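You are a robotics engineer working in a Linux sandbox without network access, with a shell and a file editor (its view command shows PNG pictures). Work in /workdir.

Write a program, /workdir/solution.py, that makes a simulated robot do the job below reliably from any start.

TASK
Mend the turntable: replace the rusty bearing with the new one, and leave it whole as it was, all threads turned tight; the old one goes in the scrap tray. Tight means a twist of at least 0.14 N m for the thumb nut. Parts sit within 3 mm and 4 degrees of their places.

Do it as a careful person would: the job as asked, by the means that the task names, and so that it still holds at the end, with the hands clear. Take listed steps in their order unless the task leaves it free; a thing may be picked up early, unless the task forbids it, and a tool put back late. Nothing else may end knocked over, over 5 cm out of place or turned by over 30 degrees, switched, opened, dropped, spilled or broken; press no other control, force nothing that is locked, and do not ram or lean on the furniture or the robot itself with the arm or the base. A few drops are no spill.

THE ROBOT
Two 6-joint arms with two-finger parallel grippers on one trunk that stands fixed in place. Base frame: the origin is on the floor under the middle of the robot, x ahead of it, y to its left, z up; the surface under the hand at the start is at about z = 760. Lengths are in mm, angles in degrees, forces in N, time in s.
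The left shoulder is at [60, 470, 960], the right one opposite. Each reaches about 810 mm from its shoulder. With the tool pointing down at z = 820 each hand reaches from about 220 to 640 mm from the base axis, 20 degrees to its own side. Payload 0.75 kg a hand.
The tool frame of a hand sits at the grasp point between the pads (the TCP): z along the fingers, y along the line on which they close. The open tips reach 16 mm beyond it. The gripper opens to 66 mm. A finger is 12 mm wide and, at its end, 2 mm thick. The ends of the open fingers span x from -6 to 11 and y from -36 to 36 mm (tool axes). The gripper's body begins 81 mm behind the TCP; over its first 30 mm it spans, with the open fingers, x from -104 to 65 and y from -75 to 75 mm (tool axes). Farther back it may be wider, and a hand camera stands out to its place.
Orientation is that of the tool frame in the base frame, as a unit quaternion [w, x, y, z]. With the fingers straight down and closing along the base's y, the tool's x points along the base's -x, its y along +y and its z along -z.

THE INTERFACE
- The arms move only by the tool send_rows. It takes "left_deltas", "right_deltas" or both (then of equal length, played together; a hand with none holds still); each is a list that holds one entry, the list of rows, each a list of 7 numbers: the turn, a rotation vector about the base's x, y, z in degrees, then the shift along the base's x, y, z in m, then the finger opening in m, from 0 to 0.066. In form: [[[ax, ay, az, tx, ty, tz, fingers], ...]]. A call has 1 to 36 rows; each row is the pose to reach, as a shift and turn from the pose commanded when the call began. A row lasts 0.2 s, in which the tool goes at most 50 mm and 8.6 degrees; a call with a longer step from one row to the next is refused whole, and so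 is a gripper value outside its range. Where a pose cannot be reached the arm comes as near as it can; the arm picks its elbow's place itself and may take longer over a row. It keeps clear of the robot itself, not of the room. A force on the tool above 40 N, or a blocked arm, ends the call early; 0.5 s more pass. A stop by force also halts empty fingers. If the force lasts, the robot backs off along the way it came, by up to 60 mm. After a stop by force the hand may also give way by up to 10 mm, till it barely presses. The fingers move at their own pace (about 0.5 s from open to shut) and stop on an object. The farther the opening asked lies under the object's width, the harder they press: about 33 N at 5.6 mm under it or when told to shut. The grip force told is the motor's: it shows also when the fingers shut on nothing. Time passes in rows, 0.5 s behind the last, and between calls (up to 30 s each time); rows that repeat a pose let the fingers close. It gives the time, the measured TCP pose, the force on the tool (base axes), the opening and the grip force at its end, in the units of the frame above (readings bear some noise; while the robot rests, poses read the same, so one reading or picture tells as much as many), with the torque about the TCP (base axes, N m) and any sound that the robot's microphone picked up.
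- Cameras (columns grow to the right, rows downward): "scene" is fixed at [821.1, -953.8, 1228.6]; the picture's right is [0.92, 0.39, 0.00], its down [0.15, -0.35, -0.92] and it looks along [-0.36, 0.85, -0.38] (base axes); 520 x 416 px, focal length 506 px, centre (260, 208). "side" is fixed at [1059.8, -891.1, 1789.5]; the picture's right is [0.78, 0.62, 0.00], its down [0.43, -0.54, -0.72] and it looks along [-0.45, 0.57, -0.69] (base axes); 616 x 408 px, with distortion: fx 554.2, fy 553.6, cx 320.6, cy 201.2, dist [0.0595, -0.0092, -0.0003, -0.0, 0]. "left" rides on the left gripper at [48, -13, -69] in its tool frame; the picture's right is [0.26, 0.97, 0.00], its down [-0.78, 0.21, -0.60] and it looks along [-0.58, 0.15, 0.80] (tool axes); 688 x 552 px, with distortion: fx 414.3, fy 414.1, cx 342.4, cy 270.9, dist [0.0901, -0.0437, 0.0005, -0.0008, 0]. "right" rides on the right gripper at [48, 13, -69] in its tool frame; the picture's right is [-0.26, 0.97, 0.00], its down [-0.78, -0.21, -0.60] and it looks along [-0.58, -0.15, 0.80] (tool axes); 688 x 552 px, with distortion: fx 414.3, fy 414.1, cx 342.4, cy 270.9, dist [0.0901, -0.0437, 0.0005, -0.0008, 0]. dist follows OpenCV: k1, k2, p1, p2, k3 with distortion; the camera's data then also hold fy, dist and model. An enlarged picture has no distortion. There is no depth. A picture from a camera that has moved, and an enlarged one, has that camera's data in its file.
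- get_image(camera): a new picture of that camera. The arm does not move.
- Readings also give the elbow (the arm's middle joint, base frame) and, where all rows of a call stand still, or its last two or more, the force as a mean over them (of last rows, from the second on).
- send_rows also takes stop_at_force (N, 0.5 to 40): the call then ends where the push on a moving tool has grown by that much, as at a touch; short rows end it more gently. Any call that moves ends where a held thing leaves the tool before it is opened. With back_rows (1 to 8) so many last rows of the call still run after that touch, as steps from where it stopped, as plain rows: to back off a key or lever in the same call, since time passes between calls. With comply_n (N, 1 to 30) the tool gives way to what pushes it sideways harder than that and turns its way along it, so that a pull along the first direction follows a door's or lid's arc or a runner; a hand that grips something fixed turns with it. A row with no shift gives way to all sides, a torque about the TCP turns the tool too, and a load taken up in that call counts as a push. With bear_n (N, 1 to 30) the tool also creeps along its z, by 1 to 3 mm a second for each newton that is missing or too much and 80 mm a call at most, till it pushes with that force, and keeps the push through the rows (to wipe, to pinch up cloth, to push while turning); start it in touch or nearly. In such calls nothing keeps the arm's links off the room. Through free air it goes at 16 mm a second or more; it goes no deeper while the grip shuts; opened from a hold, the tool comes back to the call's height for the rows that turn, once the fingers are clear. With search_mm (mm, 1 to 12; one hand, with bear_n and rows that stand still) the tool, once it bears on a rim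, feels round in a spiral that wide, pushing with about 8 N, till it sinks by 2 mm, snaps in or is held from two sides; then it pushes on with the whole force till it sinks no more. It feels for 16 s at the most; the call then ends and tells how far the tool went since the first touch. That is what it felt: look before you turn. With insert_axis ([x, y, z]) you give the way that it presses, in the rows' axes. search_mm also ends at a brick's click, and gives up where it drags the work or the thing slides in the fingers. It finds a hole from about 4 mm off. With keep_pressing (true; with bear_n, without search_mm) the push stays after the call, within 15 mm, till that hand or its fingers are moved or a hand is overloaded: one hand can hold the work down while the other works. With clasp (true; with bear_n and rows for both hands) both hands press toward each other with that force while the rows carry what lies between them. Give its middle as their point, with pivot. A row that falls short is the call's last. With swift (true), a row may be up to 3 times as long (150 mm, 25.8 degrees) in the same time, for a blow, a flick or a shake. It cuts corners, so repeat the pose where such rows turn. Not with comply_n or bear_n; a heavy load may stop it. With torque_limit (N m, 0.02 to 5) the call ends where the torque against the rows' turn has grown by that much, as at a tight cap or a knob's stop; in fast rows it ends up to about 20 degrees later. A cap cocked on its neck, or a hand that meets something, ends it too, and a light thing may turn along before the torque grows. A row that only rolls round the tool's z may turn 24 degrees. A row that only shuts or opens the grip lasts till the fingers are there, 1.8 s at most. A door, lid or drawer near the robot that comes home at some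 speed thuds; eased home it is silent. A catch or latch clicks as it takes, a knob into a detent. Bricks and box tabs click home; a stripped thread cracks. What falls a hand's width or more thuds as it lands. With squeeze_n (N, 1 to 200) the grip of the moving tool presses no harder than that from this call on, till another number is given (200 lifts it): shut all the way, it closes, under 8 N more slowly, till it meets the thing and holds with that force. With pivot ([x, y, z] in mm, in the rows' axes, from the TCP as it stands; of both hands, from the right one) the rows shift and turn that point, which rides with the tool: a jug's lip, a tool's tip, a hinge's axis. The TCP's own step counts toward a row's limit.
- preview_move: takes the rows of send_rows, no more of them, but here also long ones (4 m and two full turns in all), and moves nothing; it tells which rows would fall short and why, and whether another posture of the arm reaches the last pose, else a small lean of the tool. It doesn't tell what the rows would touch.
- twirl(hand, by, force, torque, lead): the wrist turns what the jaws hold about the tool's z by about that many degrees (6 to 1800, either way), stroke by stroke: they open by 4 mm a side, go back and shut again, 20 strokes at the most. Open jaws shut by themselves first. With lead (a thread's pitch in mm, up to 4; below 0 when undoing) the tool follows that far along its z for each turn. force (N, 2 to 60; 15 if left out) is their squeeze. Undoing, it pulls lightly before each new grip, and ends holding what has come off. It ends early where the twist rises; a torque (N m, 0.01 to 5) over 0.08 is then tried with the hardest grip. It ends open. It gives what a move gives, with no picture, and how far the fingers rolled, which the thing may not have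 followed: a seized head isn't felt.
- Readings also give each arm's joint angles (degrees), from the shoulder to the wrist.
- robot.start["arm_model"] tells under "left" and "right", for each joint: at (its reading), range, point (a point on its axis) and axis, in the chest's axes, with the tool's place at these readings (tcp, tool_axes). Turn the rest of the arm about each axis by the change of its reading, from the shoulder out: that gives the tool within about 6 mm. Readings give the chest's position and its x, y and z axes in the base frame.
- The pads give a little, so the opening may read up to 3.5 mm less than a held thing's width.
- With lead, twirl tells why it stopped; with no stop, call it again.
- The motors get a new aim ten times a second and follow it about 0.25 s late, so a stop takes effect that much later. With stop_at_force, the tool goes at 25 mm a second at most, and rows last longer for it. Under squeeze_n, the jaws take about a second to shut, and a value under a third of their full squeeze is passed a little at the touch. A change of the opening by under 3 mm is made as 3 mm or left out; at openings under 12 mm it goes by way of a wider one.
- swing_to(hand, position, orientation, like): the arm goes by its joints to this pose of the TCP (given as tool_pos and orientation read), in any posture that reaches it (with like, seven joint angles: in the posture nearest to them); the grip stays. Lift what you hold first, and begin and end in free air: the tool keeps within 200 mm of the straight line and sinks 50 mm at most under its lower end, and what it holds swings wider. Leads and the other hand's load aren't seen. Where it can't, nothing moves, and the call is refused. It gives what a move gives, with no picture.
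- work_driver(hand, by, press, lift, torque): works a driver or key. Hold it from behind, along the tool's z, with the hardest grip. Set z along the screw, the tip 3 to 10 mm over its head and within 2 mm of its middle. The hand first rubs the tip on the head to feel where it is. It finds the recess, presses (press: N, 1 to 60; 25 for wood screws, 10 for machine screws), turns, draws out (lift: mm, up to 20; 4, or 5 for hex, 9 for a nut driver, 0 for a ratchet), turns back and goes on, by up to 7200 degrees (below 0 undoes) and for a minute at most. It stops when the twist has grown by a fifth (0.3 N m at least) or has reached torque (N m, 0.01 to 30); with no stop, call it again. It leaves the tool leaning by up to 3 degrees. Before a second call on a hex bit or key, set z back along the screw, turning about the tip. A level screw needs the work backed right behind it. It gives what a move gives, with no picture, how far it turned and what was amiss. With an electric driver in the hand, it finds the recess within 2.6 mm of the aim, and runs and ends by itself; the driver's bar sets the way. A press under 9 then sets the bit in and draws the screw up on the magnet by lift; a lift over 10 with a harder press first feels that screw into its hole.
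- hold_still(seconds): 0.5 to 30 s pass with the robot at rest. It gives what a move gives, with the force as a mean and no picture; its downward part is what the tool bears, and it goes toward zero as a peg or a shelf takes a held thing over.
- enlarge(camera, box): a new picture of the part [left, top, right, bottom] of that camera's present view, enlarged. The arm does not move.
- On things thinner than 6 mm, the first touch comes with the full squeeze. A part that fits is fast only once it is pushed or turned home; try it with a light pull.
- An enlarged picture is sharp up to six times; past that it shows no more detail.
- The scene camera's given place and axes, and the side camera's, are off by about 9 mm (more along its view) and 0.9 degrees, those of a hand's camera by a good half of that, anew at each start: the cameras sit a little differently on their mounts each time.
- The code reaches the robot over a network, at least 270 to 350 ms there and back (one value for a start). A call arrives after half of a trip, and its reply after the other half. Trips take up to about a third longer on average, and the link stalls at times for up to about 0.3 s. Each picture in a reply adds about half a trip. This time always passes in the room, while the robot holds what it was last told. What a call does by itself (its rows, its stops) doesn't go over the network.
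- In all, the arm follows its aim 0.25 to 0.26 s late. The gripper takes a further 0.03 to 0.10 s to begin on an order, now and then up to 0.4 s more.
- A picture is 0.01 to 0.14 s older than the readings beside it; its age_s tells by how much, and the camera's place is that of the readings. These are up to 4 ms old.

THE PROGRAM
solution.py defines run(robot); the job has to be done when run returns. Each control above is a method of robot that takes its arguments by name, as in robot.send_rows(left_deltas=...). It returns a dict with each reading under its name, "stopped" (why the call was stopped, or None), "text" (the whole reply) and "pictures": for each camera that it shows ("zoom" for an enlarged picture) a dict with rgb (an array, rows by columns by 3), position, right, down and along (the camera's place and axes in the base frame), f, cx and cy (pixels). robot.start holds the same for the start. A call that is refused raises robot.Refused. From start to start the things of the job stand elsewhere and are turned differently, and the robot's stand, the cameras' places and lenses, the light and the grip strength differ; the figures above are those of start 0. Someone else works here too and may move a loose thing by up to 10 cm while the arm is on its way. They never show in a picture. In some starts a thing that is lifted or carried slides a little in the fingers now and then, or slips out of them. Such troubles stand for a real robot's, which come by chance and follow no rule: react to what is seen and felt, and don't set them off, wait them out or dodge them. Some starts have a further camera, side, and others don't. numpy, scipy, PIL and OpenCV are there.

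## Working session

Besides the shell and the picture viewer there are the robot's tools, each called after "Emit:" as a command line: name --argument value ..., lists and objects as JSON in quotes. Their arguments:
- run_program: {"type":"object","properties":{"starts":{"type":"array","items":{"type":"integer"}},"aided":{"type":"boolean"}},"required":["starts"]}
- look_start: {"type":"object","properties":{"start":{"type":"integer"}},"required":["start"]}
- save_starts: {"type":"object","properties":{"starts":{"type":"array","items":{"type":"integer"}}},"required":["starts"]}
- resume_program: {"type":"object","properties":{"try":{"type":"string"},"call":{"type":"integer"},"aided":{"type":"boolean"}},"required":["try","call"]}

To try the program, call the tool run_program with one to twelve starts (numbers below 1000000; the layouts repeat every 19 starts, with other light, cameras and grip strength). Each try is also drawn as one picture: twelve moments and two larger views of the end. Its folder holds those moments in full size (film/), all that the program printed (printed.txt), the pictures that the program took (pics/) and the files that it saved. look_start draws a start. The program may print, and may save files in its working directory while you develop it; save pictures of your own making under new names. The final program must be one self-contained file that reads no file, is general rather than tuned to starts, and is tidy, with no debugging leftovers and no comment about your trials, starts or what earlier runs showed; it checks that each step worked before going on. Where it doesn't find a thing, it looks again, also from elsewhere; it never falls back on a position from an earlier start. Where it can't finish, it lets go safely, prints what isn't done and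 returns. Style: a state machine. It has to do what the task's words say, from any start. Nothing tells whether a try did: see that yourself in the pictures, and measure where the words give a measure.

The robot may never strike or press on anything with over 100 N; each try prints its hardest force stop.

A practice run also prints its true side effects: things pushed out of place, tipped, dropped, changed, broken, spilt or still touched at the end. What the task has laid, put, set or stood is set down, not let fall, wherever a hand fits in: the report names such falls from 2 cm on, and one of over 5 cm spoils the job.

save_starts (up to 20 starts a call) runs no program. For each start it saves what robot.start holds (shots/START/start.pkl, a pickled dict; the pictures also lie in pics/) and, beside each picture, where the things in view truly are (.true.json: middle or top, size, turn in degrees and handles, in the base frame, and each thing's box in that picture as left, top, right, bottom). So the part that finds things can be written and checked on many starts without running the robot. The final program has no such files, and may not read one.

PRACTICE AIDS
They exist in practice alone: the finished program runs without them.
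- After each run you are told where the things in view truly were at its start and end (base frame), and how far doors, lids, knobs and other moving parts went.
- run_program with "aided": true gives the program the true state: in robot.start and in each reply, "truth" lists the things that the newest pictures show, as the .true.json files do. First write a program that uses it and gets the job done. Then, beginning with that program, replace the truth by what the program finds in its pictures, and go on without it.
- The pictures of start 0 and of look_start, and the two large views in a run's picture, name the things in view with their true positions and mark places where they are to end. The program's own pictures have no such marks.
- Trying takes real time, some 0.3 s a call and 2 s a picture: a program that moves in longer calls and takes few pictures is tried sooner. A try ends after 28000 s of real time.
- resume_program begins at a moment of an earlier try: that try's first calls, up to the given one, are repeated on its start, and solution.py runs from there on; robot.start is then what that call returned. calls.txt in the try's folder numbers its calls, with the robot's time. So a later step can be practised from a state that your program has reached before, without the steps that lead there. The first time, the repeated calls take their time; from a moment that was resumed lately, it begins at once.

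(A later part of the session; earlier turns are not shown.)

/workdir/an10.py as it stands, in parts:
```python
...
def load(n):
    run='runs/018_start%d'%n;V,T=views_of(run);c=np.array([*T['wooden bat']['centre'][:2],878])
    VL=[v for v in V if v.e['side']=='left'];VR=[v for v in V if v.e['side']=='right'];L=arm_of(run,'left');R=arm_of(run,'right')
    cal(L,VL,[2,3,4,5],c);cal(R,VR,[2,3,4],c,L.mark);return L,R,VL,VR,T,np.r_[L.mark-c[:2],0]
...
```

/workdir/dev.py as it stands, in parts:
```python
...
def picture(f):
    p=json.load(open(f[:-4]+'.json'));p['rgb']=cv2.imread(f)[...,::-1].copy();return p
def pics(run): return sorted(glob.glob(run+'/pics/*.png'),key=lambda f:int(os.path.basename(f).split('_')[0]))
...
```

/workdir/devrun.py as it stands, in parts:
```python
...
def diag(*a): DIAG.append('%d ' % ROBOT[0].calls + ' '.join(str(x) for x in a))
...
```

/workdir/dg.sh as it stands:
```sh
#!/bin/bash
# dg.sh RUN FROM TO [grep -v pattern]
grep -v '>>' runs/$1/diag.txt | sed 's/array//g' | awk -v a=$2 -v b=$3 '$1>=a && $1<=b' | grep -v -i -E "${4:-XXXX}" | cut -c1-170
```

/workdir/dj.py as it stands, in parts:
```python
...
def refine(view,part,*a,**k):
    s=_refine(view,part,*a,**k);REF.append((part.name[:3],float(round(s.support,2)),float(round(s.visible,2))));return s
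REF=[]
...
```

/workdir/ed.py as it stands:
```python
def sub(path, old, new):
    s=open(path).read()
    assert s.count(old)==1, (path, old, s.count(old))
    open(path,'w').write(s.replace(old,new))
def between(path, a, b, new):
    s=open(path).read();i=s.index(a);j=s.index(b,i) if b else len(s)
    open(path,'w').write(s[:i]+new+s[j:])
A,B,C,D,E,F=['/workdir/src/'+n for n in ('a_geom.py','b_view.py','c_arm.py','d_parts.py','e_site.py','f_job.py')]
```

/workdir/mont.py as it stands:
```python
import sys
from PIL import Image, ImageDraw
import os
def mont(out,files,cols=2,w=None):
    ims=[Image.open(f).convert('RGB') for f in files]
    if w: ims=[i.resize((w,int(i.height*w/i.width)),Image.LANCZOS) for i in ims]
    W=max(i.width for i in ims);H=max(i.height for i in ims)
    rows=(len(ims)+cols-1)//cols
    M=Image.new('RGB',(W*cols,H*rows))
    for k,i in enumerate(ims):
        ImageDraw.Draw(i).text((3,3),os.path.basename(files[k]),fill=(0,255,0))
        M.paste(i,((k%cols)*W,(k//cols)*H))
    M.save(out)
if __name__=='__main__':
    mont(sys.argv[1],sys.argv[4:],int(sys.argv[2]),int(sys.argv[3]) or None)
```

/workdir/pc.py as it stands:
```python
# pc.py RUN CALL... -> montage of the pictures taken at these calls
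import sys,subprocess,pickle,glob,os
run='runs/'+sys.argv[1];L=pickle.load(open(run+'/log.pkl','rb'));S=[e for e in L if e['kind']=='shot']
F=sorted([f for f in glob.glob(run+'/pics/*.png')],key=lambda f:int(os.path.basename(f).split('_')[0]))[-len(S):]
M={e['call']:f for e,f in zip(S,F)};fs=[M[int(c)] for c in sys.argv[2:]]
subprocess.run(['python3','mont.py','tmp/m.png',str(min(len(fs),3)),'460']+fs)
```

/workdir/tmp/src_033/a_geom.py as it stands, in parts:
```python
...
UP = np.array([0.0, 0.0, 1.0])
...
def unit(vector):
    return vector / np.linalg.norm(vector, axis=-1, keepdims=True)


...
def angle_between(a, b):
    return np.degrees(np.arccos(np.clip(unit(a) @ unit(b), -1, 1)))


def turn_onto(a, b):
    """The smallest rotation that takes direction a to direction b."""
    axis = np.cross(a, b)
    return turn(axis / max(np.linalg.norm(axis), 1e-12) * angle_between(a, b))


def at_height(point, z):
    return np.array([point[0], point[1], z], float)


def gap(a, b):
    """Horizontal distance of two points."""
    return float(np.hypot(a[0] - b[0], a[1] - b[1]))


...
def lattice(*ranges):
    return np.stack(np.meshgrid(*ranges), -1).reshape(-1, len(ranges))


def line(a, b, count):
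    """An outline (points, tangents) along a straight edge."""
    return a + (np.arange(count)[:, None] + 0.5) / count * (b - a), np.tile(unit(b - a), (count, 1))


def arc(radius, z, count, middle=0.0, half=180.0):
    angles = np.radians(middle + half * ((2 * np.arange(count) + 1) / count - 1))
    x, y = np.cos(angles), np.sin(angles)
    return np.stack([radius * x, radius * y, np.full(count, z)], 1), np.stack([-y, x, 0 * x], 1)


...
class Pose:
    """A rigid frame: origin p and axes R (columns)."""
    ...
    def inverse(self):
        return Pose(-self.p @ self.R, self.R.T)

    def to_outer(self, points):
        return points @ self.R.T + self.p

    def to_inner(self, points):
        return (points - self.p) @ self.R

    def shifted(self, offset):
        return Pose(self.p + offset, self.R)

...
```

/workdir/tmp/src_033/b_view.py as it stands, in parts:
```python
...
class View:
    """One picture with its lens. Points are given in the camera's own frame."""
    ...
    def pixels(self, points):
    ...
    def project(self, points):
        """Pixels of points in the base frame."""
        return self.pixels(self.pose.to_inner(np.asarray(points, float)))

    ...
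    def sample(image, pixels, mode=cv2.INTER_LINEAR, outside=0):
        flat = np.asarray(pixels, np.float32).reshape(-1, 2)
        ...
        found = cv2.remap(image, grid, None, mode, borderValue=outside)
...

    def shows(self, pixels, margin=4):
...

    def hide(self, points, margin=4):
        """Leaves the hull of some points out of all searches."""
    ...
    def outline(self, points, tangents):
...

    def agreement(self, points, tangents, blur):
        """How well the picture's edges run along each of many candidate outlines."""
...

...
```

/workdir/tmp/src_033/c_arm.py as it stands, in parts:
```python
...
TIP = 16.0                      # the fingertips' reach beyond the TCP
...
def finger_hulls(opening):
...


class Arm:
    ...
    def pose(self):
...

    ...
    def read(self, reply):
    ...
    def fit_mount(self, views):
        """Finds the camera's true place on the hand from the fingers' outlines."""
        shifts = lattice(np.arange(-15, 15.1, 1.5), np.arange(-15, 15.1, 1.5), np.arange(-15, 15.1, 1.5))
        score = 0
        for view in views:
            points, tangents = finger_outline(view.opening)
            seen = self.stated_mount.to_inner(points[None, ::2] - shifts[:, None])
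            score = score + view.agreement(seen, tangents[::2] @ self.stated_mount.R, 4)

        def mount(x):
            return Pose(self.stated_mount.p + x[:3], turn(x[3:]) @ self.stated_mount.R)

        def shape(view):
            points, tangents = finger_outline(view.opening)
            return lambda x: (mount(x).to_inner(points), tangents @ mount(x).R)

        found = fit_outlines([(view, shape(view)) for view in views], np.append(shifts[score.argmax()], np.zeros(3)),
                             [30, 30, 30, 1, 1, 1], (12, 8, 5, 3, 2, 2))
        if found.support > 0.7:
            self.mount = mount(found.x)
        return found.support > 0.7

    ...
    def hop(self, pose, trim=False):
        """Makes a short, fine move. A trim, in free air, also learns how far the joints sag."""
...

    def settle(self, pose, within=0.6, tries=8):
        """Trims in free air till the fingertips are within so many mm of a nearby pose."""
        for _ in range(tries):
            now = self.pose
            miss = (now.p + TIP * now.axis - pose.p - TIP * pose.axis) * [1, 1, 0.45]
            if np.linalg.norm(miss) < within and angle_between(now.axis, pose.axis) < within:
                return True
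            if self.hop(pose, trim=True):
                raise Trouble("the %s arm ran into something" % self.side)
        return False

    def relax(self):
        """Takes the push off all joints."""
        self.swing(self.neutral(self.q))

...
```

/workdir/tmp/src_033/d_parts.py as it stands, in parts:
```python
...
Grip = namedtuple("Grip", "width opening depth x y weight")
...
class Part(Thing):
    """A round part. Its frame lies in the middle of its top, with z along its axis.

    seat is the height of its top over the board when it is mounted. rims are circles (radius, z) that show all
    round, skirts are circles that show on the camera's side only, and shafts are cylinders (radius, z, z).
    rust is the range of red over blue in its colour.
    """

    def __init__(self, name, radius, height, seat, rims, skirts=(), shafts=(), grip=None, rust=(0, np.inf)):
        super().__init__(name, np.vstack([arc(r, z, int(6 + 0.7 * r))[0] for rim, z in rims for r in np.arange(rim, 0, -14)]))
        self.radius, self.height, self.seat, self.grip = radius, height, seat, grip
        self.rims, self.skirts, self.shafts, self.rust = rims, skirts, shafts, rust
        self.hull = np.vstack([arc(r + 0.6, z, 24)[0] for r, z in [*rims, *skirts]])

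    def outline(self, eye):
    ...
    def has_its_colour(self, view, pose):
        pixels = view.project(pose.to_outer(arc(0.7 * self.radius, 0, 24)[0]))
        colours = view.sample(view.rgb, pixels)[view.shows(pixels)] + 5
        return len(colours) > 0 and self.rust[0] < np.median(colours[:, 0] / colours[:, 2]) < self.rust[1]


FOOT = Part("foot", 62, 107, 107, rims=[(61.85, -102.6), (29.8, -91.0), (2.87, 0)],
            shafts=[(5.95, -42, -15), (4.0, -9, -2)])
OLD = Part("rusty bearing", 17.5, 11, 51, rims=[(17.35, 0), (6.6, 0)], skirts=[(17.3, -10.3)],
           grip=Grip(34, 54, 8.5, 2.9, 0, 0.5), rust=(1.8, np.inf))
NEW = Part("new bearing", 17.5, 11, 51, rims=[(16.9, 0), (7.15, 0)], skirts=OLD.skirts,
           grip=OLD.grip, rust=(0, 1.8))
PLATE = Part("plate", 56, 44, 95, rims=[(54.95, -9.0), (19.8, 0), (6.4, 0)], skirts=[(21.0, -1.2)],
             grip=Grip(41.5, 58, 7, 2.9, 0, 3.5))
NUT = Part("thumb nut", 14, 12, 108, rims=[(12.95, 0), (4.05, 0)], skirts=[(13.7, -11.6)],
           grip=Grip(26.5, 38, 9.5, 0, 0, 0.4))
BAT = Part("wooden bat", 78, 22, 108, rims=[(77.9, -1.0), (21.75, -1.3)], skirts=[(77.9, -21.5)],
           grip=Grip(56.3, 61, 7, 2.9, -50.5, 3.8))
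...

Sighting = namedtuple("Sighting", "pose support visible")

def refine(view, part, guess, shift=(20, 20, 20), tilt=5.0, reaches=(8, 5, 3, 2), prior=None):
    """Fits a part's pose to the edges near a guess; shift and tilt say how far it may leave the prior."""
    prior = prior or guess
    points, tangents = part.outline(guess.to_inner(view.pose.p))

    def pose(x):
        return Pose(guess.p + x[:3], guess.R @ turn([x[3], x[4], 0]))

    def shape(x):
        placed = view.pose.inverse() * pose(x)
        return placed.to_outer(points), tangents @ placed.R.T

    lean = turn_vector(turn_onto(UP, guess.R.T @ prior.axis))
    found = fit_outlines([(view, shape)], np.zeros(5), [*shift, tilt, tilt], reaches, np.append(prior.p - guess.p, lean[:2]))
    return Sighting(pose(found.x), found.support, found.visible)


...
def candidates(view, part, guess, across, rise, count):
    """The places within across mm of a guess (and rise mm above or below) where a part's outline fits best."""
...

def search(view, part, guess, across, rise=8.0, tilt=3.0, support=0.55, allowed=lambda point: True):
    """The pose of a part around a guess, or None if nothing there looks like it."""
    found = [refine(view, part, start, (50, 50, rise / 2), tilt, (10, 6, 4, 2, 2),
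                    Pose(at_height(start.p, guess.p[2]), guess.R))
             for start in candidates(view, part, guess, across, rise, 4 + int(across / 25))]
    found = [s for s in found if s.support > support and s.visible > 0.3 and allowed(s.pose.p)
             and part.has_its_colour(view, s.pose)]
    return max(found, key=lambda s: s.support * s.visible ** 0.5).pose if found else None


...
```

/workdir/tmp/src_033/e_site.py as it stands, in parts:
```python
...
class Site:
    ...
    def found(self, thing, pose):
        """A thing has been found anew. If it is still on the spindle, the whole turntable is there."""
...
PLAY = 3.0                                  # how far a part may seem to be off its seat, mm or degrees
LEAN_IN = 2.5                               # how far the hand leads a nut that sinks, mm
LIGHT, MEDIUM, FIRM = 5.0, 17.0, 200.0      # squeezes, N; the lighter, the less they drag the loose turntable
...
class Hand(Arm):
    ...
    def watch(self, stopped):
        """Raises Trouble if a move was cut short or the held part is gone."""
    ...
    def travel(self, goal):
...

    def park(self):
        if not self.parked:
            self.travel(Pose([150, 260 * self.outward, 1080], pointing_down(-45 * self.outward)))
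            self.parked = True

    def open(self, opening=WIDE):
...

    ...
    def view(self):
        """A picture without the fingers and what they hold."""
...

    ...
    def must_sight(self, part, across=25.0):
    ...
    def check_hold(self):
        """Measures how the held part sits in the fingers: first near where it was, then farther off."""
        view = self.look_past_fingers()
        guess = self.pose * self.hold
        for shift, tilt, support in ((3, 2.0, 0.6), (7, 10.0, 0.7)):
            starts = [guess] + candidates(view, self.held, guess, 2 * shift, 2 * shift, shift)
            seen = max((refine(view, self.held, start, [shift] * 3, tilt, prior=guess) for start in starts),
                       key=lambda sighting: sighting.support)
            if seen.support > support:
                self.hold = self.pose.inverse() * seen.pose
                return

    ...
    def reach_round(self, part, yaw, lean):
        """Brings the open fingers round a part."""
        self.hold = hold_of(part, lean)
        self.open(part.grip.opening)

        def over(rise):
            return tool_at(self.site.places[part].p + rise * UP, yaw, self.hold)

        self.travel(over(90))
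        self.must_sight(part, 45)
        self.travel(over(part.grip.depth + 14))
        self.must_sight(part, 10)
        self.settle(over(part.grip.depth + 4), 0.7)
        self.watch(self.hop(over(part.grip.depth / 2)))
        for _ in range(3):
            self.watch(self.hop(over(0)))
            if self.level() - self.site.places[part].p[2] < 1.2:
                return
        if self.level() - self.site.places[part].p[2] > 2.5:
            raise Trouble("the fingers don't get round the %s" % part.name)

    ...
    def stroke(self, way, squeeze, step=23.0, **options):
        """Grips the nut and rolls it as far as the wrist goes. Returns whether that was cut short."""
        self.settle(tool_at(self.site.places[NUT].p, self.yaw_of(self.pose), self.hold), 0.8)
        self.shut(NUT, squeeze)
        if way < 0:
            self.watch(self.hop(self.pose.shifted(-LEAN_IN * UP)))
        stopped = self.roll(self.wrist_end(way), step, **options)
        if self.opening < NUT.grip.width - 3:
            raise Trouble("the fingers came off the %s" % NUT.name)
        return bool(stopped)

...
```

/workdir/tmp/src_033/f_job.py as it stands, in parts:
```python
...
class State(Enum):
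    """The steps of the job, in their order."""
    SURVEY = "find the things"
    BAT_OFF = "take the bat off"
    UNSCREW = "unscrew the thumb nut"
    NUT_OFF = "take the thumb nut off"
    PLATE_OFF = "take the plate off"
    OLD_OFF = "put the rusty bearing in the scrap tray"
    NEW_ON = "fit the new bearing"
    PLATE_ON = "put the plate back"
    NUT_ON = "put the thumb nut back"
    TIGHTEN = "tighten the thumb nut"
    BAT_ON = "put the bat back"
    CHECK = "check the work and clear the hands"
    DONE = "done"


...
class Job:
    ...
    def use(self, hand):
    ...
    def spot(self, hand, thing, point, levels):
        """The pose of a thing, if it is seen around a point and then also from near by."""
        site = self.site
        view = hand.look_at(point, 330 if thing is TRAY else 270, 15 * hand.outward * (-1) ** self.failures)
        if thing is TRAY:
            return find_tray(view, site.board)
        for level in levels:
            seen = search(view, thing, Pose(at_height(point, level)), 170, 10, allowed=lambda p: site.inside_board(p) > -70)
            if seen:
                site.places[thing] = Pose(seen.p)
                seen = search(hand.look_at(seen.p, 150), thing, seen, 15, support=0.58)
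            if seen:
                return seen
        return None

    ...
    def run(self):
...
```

View /workdir/tmp/m.png

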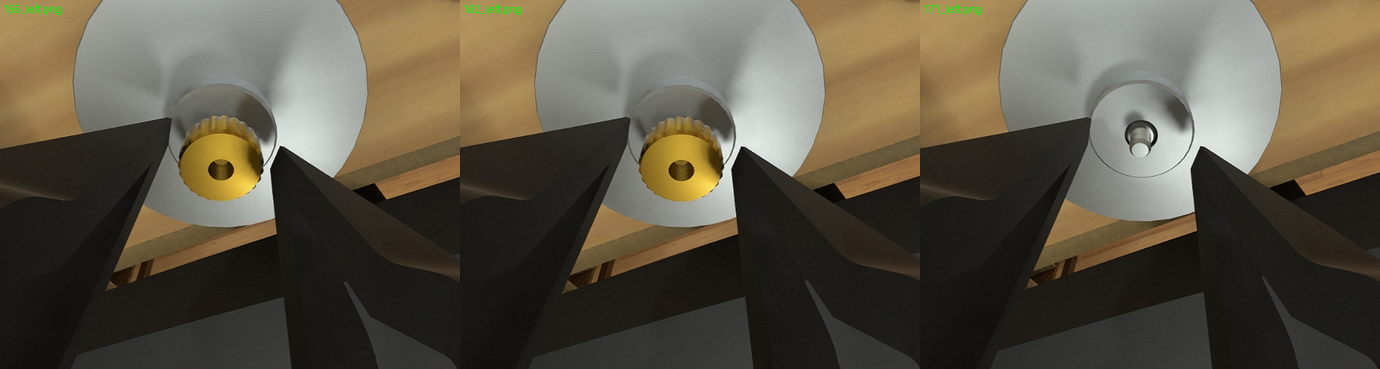

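```bash
cd /workdir
nproc; cat dev.py; cat > an21.py <<'E'
# features of true and false fits -> tmp/feat.pkl
import sys,glob,pickle,os
os.environ['OMP_NUM_THREADS']=os.environ['OPENBLAS_NUM_THREADS']='1'
exec(open('dev.py').read());cv2.setNumThreads(1)
from multiprocessing import Pool
NM={'foot':'turntable foot','plate':'turntable plate'}
def feats(v,part,s):
    P=s.pose;pts,tg=part.outline(P.to_inner(v.pose.p));C=v.pose.inverse()*P;pts,tg=C.to_outer(pts),tg@C.R.T
    vis=v.shows(v.pixels(pts))
    ag=float(v.agreement(pts[vis],tg[vis],0.8)) if vis.any() else 0
    px=v.project(P.to_outer(arc(0.7*part.radius,0,24)[0]));col=v.sample(v.rgb,px)[v.shows(px)]+5
    return dict(sup=s.support,vis=s.visible,ag=ag,col=col,dist=np.linalg.norm(C.p),tilt=angle_between(P.axis,UP),p=P.p)
def work(run):
    L=pickle.load(open(run+'/log.pkl','rb'));S=[e for e in L if e['kind']=='shot'];F=pics(run)[-len(S):];out=[]
    E={e['call']:e for e in L if e['kind']=='pic'};rng=np.random.default_rng(1);last={}
    for s,f in zip(S,F):
        e=E.get(s['call']);T={t['name']:t for t in s['truth'] or []};last.update(T)
        if e is None or s['call']<22: continue
        v=View(picture(f));v.pose=Pose(*e['cam']);M=Pose(*e['mount'])
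        for h in finger_hulls(e['w']): v.hide(M.to_inner(h))
        for part in (NUT,OLD,NEW,PLATE,BAT,FOOT):
            t=T.get(NM.get(part.name,part.name))
            if t and part.radius<20 or t and rng.random()<.4:
                g=Pose([*t['centre'][:2],t['foot_top_z'][1]])
                covered=(part is OLD or part is NEW) and g.p[2]>800 or part is FOOT or part is PLATE
                if v.shows(v.project(g.p[None]))[0]:
                    fs=[refine(v,part,c,(50,50,4),3,(10,6,4,2,2),Pose(at_height(c.p,g.p[2]))) for c in candidates(v,part,g,22,8,4)]
                    b=max(fs,key=lambda s:s.support*s.visible**.5);out.append(dict(run=run,call=s['call'],part=part.name,true=True,**feats(v,part,b)))
            if part.radius<20 and rng.random()<.25:
                z=781 if rng.random()<.7 else 770+part.seat
                if v.pose.p[2]-z<40: continue
                ray=v.pose.R@[0,-.25,1];g=Pose(v.pose.p+ray*(z-v.pose.p[2])/ray[2]);far=np.linalg.norm(g.p-v.pose.p)
                for c in candidates(v,part,g,.55*far,10,8):
                    b=refine(v,part,c,(50,50,5),3,(10,6,4,2,2),Pose(at_height(c.p,z)));t=last.get(part.name)
                    if t and b.support>.45 and b.visible>.3 and np.linalg.norm(v.project(b.pose.p)-v.project([*t['centre'][:2],t['foot_top_z'][1]]))*np.linalg.norm(b.pose.p-v.pose.p)/414>45:
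                        out.append(dict(run=run,call=s['call'],part=part.name,true=False,**feats(v,part,b)))
    return out
if __name__=='__main__':
    runs=sorted(glob.glob('runs/03[134]_*')+glob.glob('runs/027_*'))
    with Pool(int(sys.argv[1])) as p: R=sum(p.map(work,runs,1),[])
    pickle.dump(R,open('tmp/feat.pkl','wb'));print(len(R))
E
time timeout 570 python3 an21.py $(nproc)
```

```text
2
import glob,pickle,json,os
for f in sorted(glob.glob('/workdir/src/[a-f]_*.py')): exec(compile(open(f).read(),f,'exec'))
np.set_printoptions(suppress=True,precision=2,linewidth=200)
def picture(f):
    p=json.load(open(f[:-4]+'.json'));p['rgb']=cv2.imread(f)[...,::-1].copy();return p
def pics(run): return sorted(glob.glob(run+'/pics/*.png'),key=lambda f:int(os.path.basename(f).split('_')[0]))
def loadrun(run):
    L=pickle.load(open(run+'/log.pkl','rb'));P=[e for e in L if e['kind']=='pic'];F=[f for f in pics(run) if '/000_' not in f]
    for e,f in zip(P,F): e['file']=f;e['view']=View(picture(f))
    return L,P
def draw(view,ptsets,out=None,gamma=0.8,scale=1):
    im=(255*(view.rgb[...,::-1]/255)**gamma).astype(np.uint8).copy();im[view.hidden>0]//=2
    im=cv2.resize(im,None,fx=scale,fy=scale,interpolation=cv2.INTER_CUBIC)
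    for k,P in enumerate(ptsets):
        for u in (view.pixels(P)+0.5)*scale-0.5: cv2.circle(im,(int(u[0]*16),int(u[1]*16)),14,[(0,255,0),(255,0,255),(255,255,0)][k%3],-1,cv2.LINE_AA,4)
    if out: cv2.imwrite(out,im)
    return im
def tile(ims,cols,out,w=None):
    if w: ims=[cv2.resize(i,(w,int(i.shape[0]*w/i.shape[1])),interpolation=cv2.INTER_AREA) for i in ims]
    H=max(i.shape[0] for i in ims);W=max(i.shape[1] for i in ims);M=np.zeros((H*((len(ims)+cols-1)//cols),W*cols,3),np.uint8)
    for k,i in enumerate(ims): M[k//cols*H:k//cols*H+i.shape[0],k%cols*W:k%cols*W+i.shape[1]]=i
    cv2.imwrite(out,M)
def views_of(run,test=lambda e:True):
    L,P=loadrun(run);out=[]
    for e in P:
        v=e['view'];v.pose=Pose(*e['cam']);v.mount=Pose(*e['mount']);v.opening=e['w'];v.e=e
        if test(e):
            for h in finger_hulls(e['w']): v.hide(v.mount.to_inner(h))
            out.append(v)
    T={t['name']:t for t in L[0]['r'].get('truth') or []}
    return out,T
class FakeRobot:
    def __init__(s,start): s.start=start
def arm_of(run,side,cls=None,*a):
    L=pickle.load(open(run+'/log.pkl','rb'));st=dict(L[0]['r']);st['pictures']={k:picture(run+'/pics/000_%s.png'%k) for k in('left','right')}
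    return (cls or Arm)(FakeRobot(st),side,*a)
real	9m30.049s
user	0m0.551s
sys	0m0.112s
```

```bash
cd /workdir && pkill -f an21.py; sed -i "s/if e is None or s\['call'\]<22: continue/if e is None or s['call']<22 or rng.random()<.55: continue/" an21.py && python3 - <<'E'
s=open('/workdir/an21.py').read()
s=s.replace("    with Pool(int(sys.argv[1])) as p: R=sum(p.map(work,runs,1),[])\n    pickle.dump(R,open('tmp/feat.pkl','wb'));print(len(R))","    R=[]\n    with Pool(int(sys.argv[1])) as p:\n        for r in p.imap_unordered(work,runs[::-1],1): R+=r;pickle.dump(R,open('tmp/feat.pkl','wb'));print(len(R),flush=True)")
open('/workdir/an21.py','w').write(s)
E
export OMP_NUM_THREADS=1 OPENBLAS_NUM_THREADS=1; nohup python3 an21.py 2 > tmp/an21.out 2>&1 &
sleep 5; cd /workdir; bash dg.sh 034_start47 308 360 'fits' | cut -c1-165
```

```text
308 sight left new bearing [367.74  78.76 821.97] ax [-0.42 -0.1 ] d [0.74 7.76 0.97] true (([367.,  71., 821.]), 0)
308 ===== PLATE_ON
309  travel left [369.79  76.71 922.  ] yaw -45 err [-1.18  0.78 -2.13  0.11 -0.1   0.02]
310 sight left foot [368.45  77.76 877.04] ax [ 0.05 -0.09] d [1.45 6.76 0.04] true (([367.,  71., 877.]), 0)
312  travel left [310.72 201.24 913.02] yaw -45 err [ 1.02 -1.7   0.81 -0.26  0.11 -0.19]
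313 sight left plate [309.18 203.35 814.26] ax [ 0.01 -0.06] d [-0.82  6.35  0.26] true (([310., 197., 814.]), 0)
314  travel left [311.23 201.3  844.26] yaw -45 err [-0.6   1.11  1.06 -0.01 -0.04 -0.11]
315 sight left plate [309.11 202.97 814.17] ax [ 0.12 -0.05] d [-0.89  5.97  0.17] true (([310., 197., 814.]), 0)
316   hop left [311.16 200.92 834.17] err [ 0.38 -0.13  0.62 -0.07 -0.11 -0.19] Fz 4.2
317   HOP left [311.16 200.92 826.67] err [ 0.18 -0.08  0.15 -0.08 -0.11 -0.2 ] Fz 4.3
318   HOP left [311.16 200.92 823.17] err [ 0.2  -0.03 -0.   -0.05 -0.08 -0.29] Fz 5.8
320   HOP left [311.09 201.05 835.73] err [ 0.1   0.11 -1.55  0.05 -0.05 -0.08] Fz -11.9
321 hold plate [ 3.28 -0.05  8.79] ax [ 0.04 -0.03] world ax [0.01 0.01] d [-0.77  6.13  0.04] true (([310., 197., 826.]), 0) w 40.5
321 took plate left e0 lean 0 yaw -45 to [367.74  78.76 865.  ] -45
324  travel left [370.79  75.46 942.78] yaw -45 err [-0.58 -1.38  1.7  -0.33 -0.11 -0.14]
325 hold plate [ 3.27 -0.04  8.84] ax [0.08 0.02] world ax [-0.01  0.38] d [ 2.24  6.49 -0.36] true (([366.,  70., 935.]), 0) w 40.5
326   hop left [370.78  75.45 934.84] err [-0.1  -0.79  2.01  0.   -0.04 -0.27] Fz 4.9
327   hop left [370.78  75.45 934.84] err [ 0.05 -0.81  1.55  0.02 -0.14 -0.31] Fz 1.3
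327 ===== PLATE_ON
329   HOP left [370.77  74.25 949.89] err [ 0.5  -0.07  3.45 -0.48 -0.39  0.03] Fz -7.2
329 ===== PLATE_ON
333  travel left [ 329.66  105.94 1047.91] yaw -37 err [-0.42  0.89  0.42 -0.35 -0.17 -0.15]
335  travel left [364.66  82.85 936.94] yaw -52 err [-1.41  0.95 -2.02  0.26  0.16  0.23]
337  travel left [363.4   84.18 941.55] yaw -52 err [ 0.52  0.43 -1.25  0.2  -0.11 -0.04]
339 sight left plate [368.09  77.35 865.09] ax [ 0.  -0.1] d [1.09 6.35 0.09] true (([367.,  71., 865.]), 0)
339 ===== NUT_ON
340  travel left [368.09  77.35 919.5 ] yaw -45 err [-0.76  0.25  1.75 -0.12 -0.12  0.02]
341 sight left plate [368.27  77.29 864.97] ax [ 0. -0.] d [ 1.27  6.29 -0.03] true (([367.,  71., 865.]), 0)
343  travel left [296.59 304.74 879.21] yaw -45 err [-1.25 -1.49  1.3  -0.21 -0.15  0.05]
344 sight left thumb nut [296.48 305.04 781.4 ] ax [-0.03 -0.59] d [-2.52  6.04 -0.6 ] true (([299., 299., 782.]), 0)
345  travel left [296.48 305.04 811.4 ] yaw -45 err [-0.96  0.77  1.   -0.21 -0.06 -0.27]
346 sight left thumb nut [296.24 304.58 781.94] ax [0.33 0.06] d [-2.76  5.58 -0.06] true (([299., 299., 782.]), 0)
347   hop left [296.24 304.58 801.94] err [-0.84  1.58 -0.43  0.29  0.11  0.25] Fz 4.9
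348   hop left [296.24 304.58 801.94] err [-0.72 -0.41 -0.31 -0.01  0.21 -0.25] Fz -2.7
349   hop left [296.24 304.58 801.94] err [-0.64 -0.24 -0.09  0.06  0.2   0.06] Fz -7.5
350   hop left [296.24 304.58 801.94] err [ 1.78 -1.48 -0.   -0.37 -0.4   0.15] Fz 0.7
351   hop left [296.24 304.58 801.94] err [ 0.53 -0.14 -0.18 -0.04 -0.06  0.09] Fz -1.4
352   HOP left [296.24 304.58 793.19] err [0.26 0.03 0.28 0.03 0.05 0.09] Fz 5.7
353   HOP left [296.24 304.58 788.44] err [-0.33  0.18 -0.28 -0.04  0.04 -0.03] Fz 5.9
355   HOP left [295.8  304.92 800.68] err [-0.24  0.34 -1.18 -0.03 -0.13  0.01] Fz -9.7
355 ===== NUT_ON
359   HOP left [296.47 304.51 809.16] err [-0.43 -0.06 -0.85 -0.05  0.04 -0.03] Fz -8.8
360   HOP left [296.47 304.51 818.1 ] err [-0.14 -0.29 -0.1  -0.06  0.04 -0.04] Fz -10.1
```

```bash
cd /workdir && python3 - <<'E'
from ed import *
sub(E,'''        self.travel(over(90))
        self.must_sight(part, 45)''','''        self.travel(over(0) * Pose([0, 0, -90]))
        self.must_sight(part, 45)''')
sub(E,'''        if way < 0:
            self.watch(self.hop(self.pose.shifted(-LEAN_IN * UP)))''','''        self.watch(self.hop(self.pose.shifted(-LEAN_IN * UP)))''')
sub(E,"# how far the hand leads a nut that sinks, mm","# how far the hand leans on the nut, so as not to lift it, mm")
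sub(C,"shifts = lattice(np.arange(-15, 15.1, 1.5), np.arange(-15, 15.1, 1.5), np.arange(-15, 15.1, 1.5))","shifts = lattice(*[np.arange(-reach, reach + 0.1, 1.5) for reach in (24, 15, 27)])")
s=open(C).read();i=s.index("    def settle(self");j=s.index("    def relax(self")
open(C,'w').write(s[:i]+s[j:])
sub(E,"    def park(self):",'''    def settle(self, pose, within, tries=8):
        """Trims in free air till the fingertips are within so many mm of a nearby pose."""
        for _ in range(tries):
            now = self.pose
            miss = (now.p + TIP * now.axis - pose.p - TIP * pose.axis) * [1, 1, 0.45]
            if np.linalg.norm(miss) < within and angle_between(now.axis, pose.axis) < within:
                return
            self.watch(self.hop(pose, trim=True))

    def park(self):''')
E
sleep 500; cat tmp/an21.out | tail -3; wc -l tmp/an21.out
```

```text
2966
3088
3216
26 tmp/an21.out
```

```bash
cd /workdir && cat > an22.py <<'E'
import pickle,numpy as np
import matplotlib; matplotlib.use('Agg'); import matplotlib.pyplot as plt
R=pickle.load(open('tmp/feat.pkl','rb'))
names=['thumb nut','rusty bearing','new bearing']
fig,ax=plt.subplots(2,3,figsize=(15,9))
for k,n in enumerate(names):
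    for tr,c in((False,'r'),(True,'g')):
        S=[r for r in R if r['part']==n and r['true']==tr and len(r['col'])>3 and r['vis']>.3]
        ax[0,k].scatter([r['sup'] for r in S],[r['ag'] for r in S],c=c,s=[6 if r['dist']<200 else 22 for r in S],alpha=.5);ax[0,k].set_title(n)
        S=[r for r in S if r['sup']>.55 and (not tr or r['ag']>.4)]
        ax[1,k].scatter([np.median(np.log(r['col'][:,0]/r['col'][:,1])) for r in S],[np.median(np.log(r['col'][:,1]/r['col'][:,2])) for r in S],c=c,s=8,alpha=.5);ax[1,k].grid()
    ax[0,k].grid()
plt.tight_layout();plt.savefig('tmp/m.png',dpi=80)
E
python3 an22.py
```

```text
Traceback (most recent call last):
  File "/workdir/an22.py", line 2, in <module>
    import matplotlib; matplotlib.use('Agg'); import matplotlib.pyplot as plt
    ^^^^^^^^^^^^^^^^^
ModuleNotFoundError: No module named 'matplotlib'
```

View /workdir/tmp/m.png

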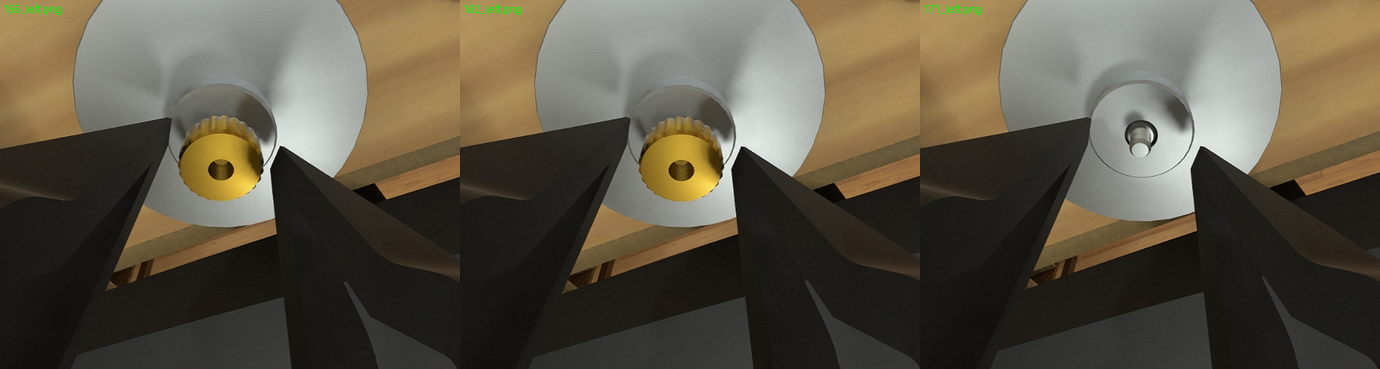

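```bash
cd /workdir && cat > plot.py <<'E'
import numpy as np,cv2
def scatter(sets,xr,yr,title,W=440,H=360):
    im=np.full((H,W,3),255,np.uint8);f=lambda x,y:(int(30+(x-xr[0])/(xr[1]-xr[0])*(W-40)),int(H-25-(y-yr[0])/(yr[1]-yr[0])*(H-45)))
    for x in np.arange(xr[0],xr[1]+1e-6,xr[2]): cv2.line(im,f(x,yr[0]),f(x,yr[1]),(225,)*3);cv2.putText(im,'%.2g'%x,(f(x,0)[0]-10,H-8),0,.35,(0,0,0))
    for y in np.arange(yr[0],yr[1]+1e-6,yr[2]): cv2.line(im,f(xr[0],y),f(xr[1],y),(225,)*3);cv2.putText(im,'%.2g'%round(y,3),(0,f(0,y)[1]+4),0,.35,(0,0,0))
    for pts,c in sets:
        for x,y in pts: cv2.circle(im,f(x,y),2,c,-1)
    cv2.putText(im,title,(35,14),0,.45,(0,0,0));return im
E
cat > an22.py <<'E'
import pickle,numpy as np,cv2
from plot import *
R=pickle.load(open('tmp/feat.pkl','rb'))
rows=[[],[]]
for n in ['thumb nut','rusty bearing','new bearing']:
    S=lambda tr,far:[r for r in R if r['part']==n and r['true']==tr and len(r['col'])>3 and r['vis']>.3 and (r['dist']>210)==far]
    G=[(S(False,True),(180,160,255)),(S(False,False),(0,0,220)),(S(True,True),(255,150,0)),(S(True,False),(0,150,0))]
    rows[0].append(scatter([([(r['sup'],r['ag']) for r in s],c) for s,c in G],(.3,1,.1),(0,1,.1),n+': support / agreement'))
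    rows[1].append(scatter([([(np.median(np.log(r['col'][:,0]/r['col'][:,1])),np.median(np.log(r['col'][:,1]/r['col'][:,2]))) for r in s if r['sup']>.55 and (not r['true'] or r['ag']>.4)],c) for s,c in G],(-.4,1.2,.2),(-.4,2,.2),'log r/g, log g/b'))
cv2.imwrite('tmp/m.png',np.vstack([np.hstack(r) for r in rows]))
E
python3 an22.py
```

```text
(no output)
```

View /workdir/tmp/m.png

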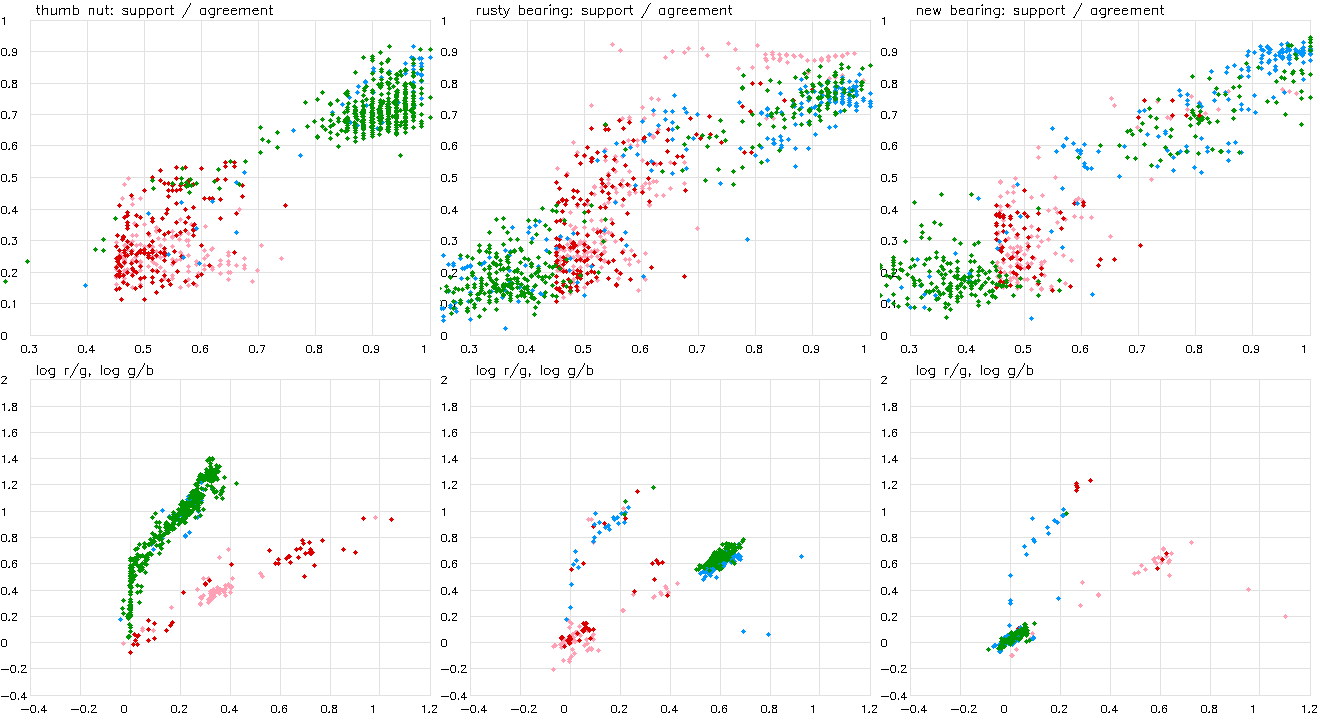

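```bash
cd /workdir && cat > an23.py <<'E'
import pickle,numpy as np
R=pickle.load(open('tmp/feat.pkl','rb'))
C={'thumb nut':lambda r,g,b:g>240 or g*g>1.3*r*b,'rusty bearing':lambda r,g,b:r>1.5*g and g>1.35*b,'new bearing':lambda r,g,b:max(r,g,b)<1.45*min(r,g,b)}
for n in ['thumb nut','rusty bearing','new bearing','plate','wooden bat','foot']:
    S=[r for r in R if r['part']==n and len(r['col'])>0 and r['vis']>.3]
    for r in S: r['q']=(r['sup']+r['ag'])/2;r['ok']=C.get(n,lambda *a:True)(*np.median(r['col'],0))
    f=lambda r:'%.2f@%s/%d'%(r['q'],r['run'][5:8]+r['run'][-2:],r['call'])
    print(n,'hist true ok',np.histogram([r['q'] for r in S if r['true'] and r['ok']],np.arange(.35,1.01,.05))[0])
    print('   false ok',*[f(r) for r in sorted([r for r in S if not r['true'] and r['ok']],key=lambda r:-r['q'])[:7]])
    print('   true, bad colour',*[f(r) for r in sorted([r for r in S if r['true'] and not r['ok']],key=lambda r:-r['q'])[:5]])
    print('   true .5-.63',*[f(r) for r in sorted([r for r in S if r['true'] and r['ok'] and .5<r['q']<.63],key=lambda r:r['q'])[::3][:9]])
E
python3 an23.py
```

```text
thumb nut hist true ok [  1   3   4  14   5   3   6  19 137 184  92  23   1]
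   false ok 0.47@03458/62 0.44@027t6/24 0.41@03444/24 0.37@03453/230 0.34@03443/199 0.33@03137/514 0.32@02710/487
   true, bad colour 0.86@03444/79 0.83@03458/90 0.82@03444/77 0.81@03444/138 0.80@03444/148
   true .5-.63 0.50@03133/61 0.52@03442/430 0.53@03135/61 0.53@03447/508 0.55@03132/58 0.57@03136/58 0.60@03442/391
rusty bearing hist true ok [ 0  1  0  2  1  6 13 20 35 92 79  5  0]
   false ok 0.52@03136/631 0.50@03132/534 0.42@03136/631 0.41@03136/631 0.39@03130/504 0.39@03130/504 0.36@03130/504
   true, bad colour 0.79@03137/534 0.71@03442/53 0.70@03132/28 0.70@027t7/28 0.69@02710/76
   true .5-.63 0.53@03137/290 0.60@03444/214
new bearing hist true ok [ 2  2  0  1  4  9 25 28 19 23 30 67 12]
   false ok 0.53@03133/198 0.52@03137/199 0.51@03137/199 0.49@03442/451 0.48@03136/192 0.48@03136/192 0.47@027t9/210
   true, bad colour 0.61@03458/400 0.61@027t7/446 0.60@027t9/433 0.60@027t8/652 0.60@02710/566
   true .5-.63 0.52@03130/186 0.58@03133/198 0.62@03136/227
plate hist true ok [ 3  0  0  8 30 40 11 11 24 35 27  6  2]
   false ok
   true, bad colour
   true .5-.63 0.50@03453/99 0.54@03355/102 0.54@03458/105 0.56@03458/96 0.57@03132/505 0.58@027t7/500 0.58@02710/104 0.58@027t9/127 0.59@03447/106
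wooden bat hist true ok [0 0 0 0 1 0 1 2 2 7 8 4 0]
   false ok
   true, bad colour
   true .5-.63 0.57@027t7/290
foot hist true ok [ 3  1  1  0  2  4 13 13 14  6  4  1  0]
   false ok
   true, bad colour
   true .5-.63 0.56@027t8/257 0.63@027t7/233
```

```bash
cd /workdir && cat >> an23.py <<'E'
for n in C:
    S=sorted([r for r in R if r['part']==n and 'q' in r and r['true'] and not r['ok'] and r['q']>.66],key=lambda r:-r['q'])
    print(n,len(S),*['%s%d/%d'%(np.median(r['col'],0).astype(int),len(r['col']),r['call']) for r in S[:12]])
S=[r for r in R if r['part']=='thumb nut' and 'q' in r and not r['true'] and r['q']>.52]
print(*['%.2f%s'%(r['q'],np.median(r['col'],0).astype(int)) for r in sorted(S,key=lambda r:-r['q'])[:24]])
E
python3 an23.py | tail -4
```

```text
thumb nut 10 [227 228 183]24/79 [226 232 186]24/90 [213 215 175]24/77 [233 234 224]24/138 [212 212 163]24/148 [230 232 193]24/393 [214 215 185]24/389 [217 218 210]24/116 [226 226 220]24/96 [212 212 203]24/102
rusty bearing 11 [129  58  54]24/534 [164 131  49]24/53 [216 171  61]24/28 [259 212  82]24/28 [220 188  78]24/76 [205 164  65]24/77 [248 240 135]24/83 [248 202  75]24/78 [259 234  87]24/76 [230 200  83]24/77 [220 176  60]24/76
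new bearing 0
0.60[58 55 51] 0.60[54 51 49] 0.59[58 55 51] 0.59[54 51 49] 0.59[54 51 49] 0.58[65 34 17] 0.57[57 54 57] 0.57[63 55 49] 0.56[44 35 24] 0.56[44 35 24] 0.56[44 35 24] 0.56[44 35 24] 0.56[63 55 49] 0.56[132  69  39] 0.55[67 56 49] 0.55[67 56 49] 0.54[67 56 49] 0.53[32 31 30] 0.53[67 32 14] 0.53[31 27 24] 0.53[31 27 24] 0.53[127  74  46] 0.53[32 31 30] 0.53[31 27 24]
```

```bash
cd /workdir && python3 - <<'E'
from ed import *
sub(D,'''    rust is the range of red over blue in its colour.
''','''    colour tells whether the red, green and blue of its top are right.
''')
sub(D,"grip=None, rust=(0, np.inf)):","grip=None, colour=None):")
sub(D,"self.rims, self.skirts, self.shafts, self.rust = rims, skirts, shafts, rust","self.rims, self.skirts, self.shafts, self.colour = rims, skirts, shafts, colour")
sub(D,"return len(colours) > 0 and self.rust[0] < np.median(colours[:, 0] / colours[:, 2]) < self.rust[1]","return self.colour is None or len(colours) > 0 and self.colour(*np.median(colours, 0))")
sub(D,"rust=(1.8, np.inf))","colour=lambda r, g, b: r > 1.48 * g)")
sub(D,"rust=(0, 1.8))","colour=lambda r, g, b: max(r, g, b) < 1.5 * min(r, g, b))")
sub(D,"grip=Grip(26.5, 38, 9.5, 0, 0, 0.4))","grip=Grip(26.5, 38, 9.5, 0, 0, 0.4), colour=lambda r, g, b: g * g > 1.3 * r * b or b > 130)")
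sub(D,'''Sighting = namedtuple("Sighting", "pose support visible")''','''# match tells how well the visible share of the outline lies on edges and runs along them, from 0 to 1.
Sighting = namedtuple("Sighting", "pose match visible")''')
sub(D,'''    return Sighting(pose(found.x), found.support, found.visible)''','''    fitted, along = shape(found.x)
    shown = view.shows(view.pixels(fitted))
    agreement = view.agreement(fitted[shown], along[shown], 0.8) if shown.any() else 0.0
    return Sighting(pose(found.x), (found.support + agreement) / 2, found.visible)''')
sub(D,"tilt=3.0, support=0.55, allowed","tilt=3.0, match=0.56, allowed")
sub(D,"if s.support > support and","if s.match > match and")
sub(D,"key=lambda s: s.support * s.visible","key=lambda s: s.match * s.visible")
sub(E,"for shift, tilt, support in ((3, 2.0, 0.6), (7, 10.0, 0.7)):","for shift, tilt, match in ((3, 2.0, 0.58), (7, 10.0, 0.62)):")
sub(E,"sighting: sighting.support)","sighting: sighting.match)")
sub(E,"if seen.support > support:","if seen.match > match:")
sub(F,"seen, 15, support=0.58)","seen, 15)")
sub('dj.py',"s.support,2","s.match,2")
E
cat > an24.py <<'E'
# least matches of logged sightings and holds; bat in survey
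import sys,glob,re,collections
exec(open('an14.py').read().split("if __name__")[0]);cv2.setNumThreads(1)
from multiprocessing import Pool
P={p.name:p for p in (FOOT,OLD,NEW,PLATE,NUT,BAT)}
def work(run):
    L=pickle.load(open(run+'/log.pkl','rb'));S=[e for e in L if e['kind']=='shot'];F=pics(run)[-len(S):];FF={s['call']:(f,s) for s,f in zip(S,F)};E={e['call']:e for e in L if e['kind']=='pic'};out=[]
    def V(c):
        e=E[c];v=View(picture(FF[c][0]));v.pose=Pose(*e['cam']);M=Pose(*e['mount'])
        for h in finger_hulls(e['w']): v.hide(M.to_inner(h))
        return v,M
    A=lambda s:np.array(s.split(),float)
    for l in open(run+'/diag.txt'):
        m=re.match(r'(\d+) (sight) \w+ (.*?) \[(.*?)\] ax \[(.*?)\] d \[(.*?)\]',l) or re.match(r'(\d+) (hold) (.*?) \[(.*?)\] ax \[(.*?)\] world ax \[.*?\] d \[(.*?)\]',l)
        if not m or np.abs(A(m[6])).max()>25: continue
        c=int(m[1]);v,M=V(c);part=P[m[3]];a=np.radians(A(m[5]))
        if m[2]=='sight': g=Pose(A(m[4]),turn_onto(UP,unit(np.append(a,1))))
        else: g=v.pose*M.inverse()*Pose(A(m[4]),turn_onto(-UP,np.append(a,-np.sqrt(1-a@a)))@np.diag([-1.,1,-1]))
        s=refine(v,part,g,(3,3,3),2,(3,2));out.append((m[2],part.name,s.match,part.has_its_colour(v,s.pose),run[5:8]+run[-2:]+'/%d'%c))
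    for c in E:
        t={t['name']:t for t in FF[c][1]['truth'] or []}.get('wooden bat')
        if c<45 and t and c%3==0:
            v,M=V(c);g=Pose([*t['centre'][:2],878])
            fs=[refine(v,BAT,k,(50,50,10),5,(10,6,4,2,2),Pose(at_height(k.p,878))) for k in candidates(v,BAT,g,150,20,8)];fs=[s for s in fs if s.visible>.3]
            if fs:
                b=max(fs,key=lambda s:s.match)
                if gap(b.pose.p,g.p)<50 and b.visible>.5: out.append(('survey','bat',b.match,True,run[5:8]+run[-2:]+'/%d'%c))
                out+=[('survey','-false',-s.match,True,run[5:8]+run[-2:]+'/%d'%c) for s in fs if gap(s.pose.p,g.p)>50]
    return out
with Pool(2) as p: R=sum(p.map(work,sorted(glob.glob('runs/03[134]_*')),1),[])
G=collections.defaultdict(list)
for k,n,q,ok,t in R: G[k,n].append((q,t,ok))
for k,v in sorted(G.items()): print(*k,len(v),*['%.2f@%s'%x[:2] for x in sorted(v)[:4]],'| bad colour',[x[1] for x in v if not x[2]][:5])
E
export OMP_NUM_THREADS=1 OPENBLAS_NUM_THREADS=1; time python3 an24.py
```

```text
hold new bearing 43 0.73@03440/273 0.75@03442/272 0.76@03442/269 0.79@03440/271 | bad colour []
hold plate 72 0.78@03355/205 0.78@03453/190 0.78@03130/198 0.79@03458/336 | bad colour []
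hold rusty bearing 69 0.70@03134/260 0.71@03134/264 0.74@03447/243 0.74@03442/245 | bad colour []
hold thumb nut 71 0.72@03355/170 0.74@03136/457 0.74@03134/163 0.74@03453/160 | bad colour []
hold wooden bat 75 0.79@03355/543 0.79@03448/59 0.79@03453/59 0.82@03355/521 | bad colour []
sight foot 45 0.77@03137/287 0.78@03448/282 0.79@03448/295 0.79@03136/269 | bad colour []
sight new bearing 91 0.65@03458/316 0.67@03130/324 0.67@03133/333 0.67@03355/324 | bad colour []
sight plate 156 0.45@03136/569 0.46@03132/529 0.57@03134/537 0.59@03135/499 | bad colour []
sight rusty bearing 104 0.58@03442/226 0.61@03441/218 0.62@03458/208 0.62@03137/219 | bad colour []
sight thumb nut 536 0.70@03133/82 0.70@03440/479 0.72@03444/102 0.72@03355/119 | bad colour []
sight wooden bat 124 0.67@03134/48 0.67@03132/579 0.75@03135/531 0.80@03440/526 | bad colour []
survey -false 616 -0.69@03440/24 -0.69@03440/24 -0.69@03440/24 -0.68@03440/24 | bad colour []
survey bat 106 0.69@03133/36 0.70@03131/30 0.73@03355/36 0.73@03444/36 | bad colour []
real	1m13.401s
user	2m14.777s
sys	0m2.972s
```

```bash
cd /workdir && python3 - <<'E'
s=open('an24.py').read()
s=s.replace("for l in open(run+'/diag.txt'):","for l in []:").replace("for s in fs if gap(s.pose.p,g.p)>50]","for s in [max([s for s in fs if gap(s.pose.p,g.p)>80],key=lambda s:s.match,default=None)] if s]").replace("sorted(v)[:4]","sorted(v)[:8]")
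open('an25.py','w').write(s)
E
export OMP_NUM_THREADS=1 OPENBLAS_NUM_THREADS=1; python3 an25.py; python3 pc.py 034_start40 24;python3 pc.py 034_start42 226 228
```

```text
survey -false 127 -0.69@03440/24 -0.64@03131/24 -0.63@03458/24 -0.63@03441/24 -0.59@03132/30 -0.59@03451/24 -0.59@03441/36 -0.58@03132/27 | bad colour []
survey bat 106 0.69@03133/36 0.70@03131/30 0.73@03355/36 0.73@03444/36 0.73@03448/36 0.74@03136/36 0.75@03132/30 0.76@03135/36 | bad colour []
```

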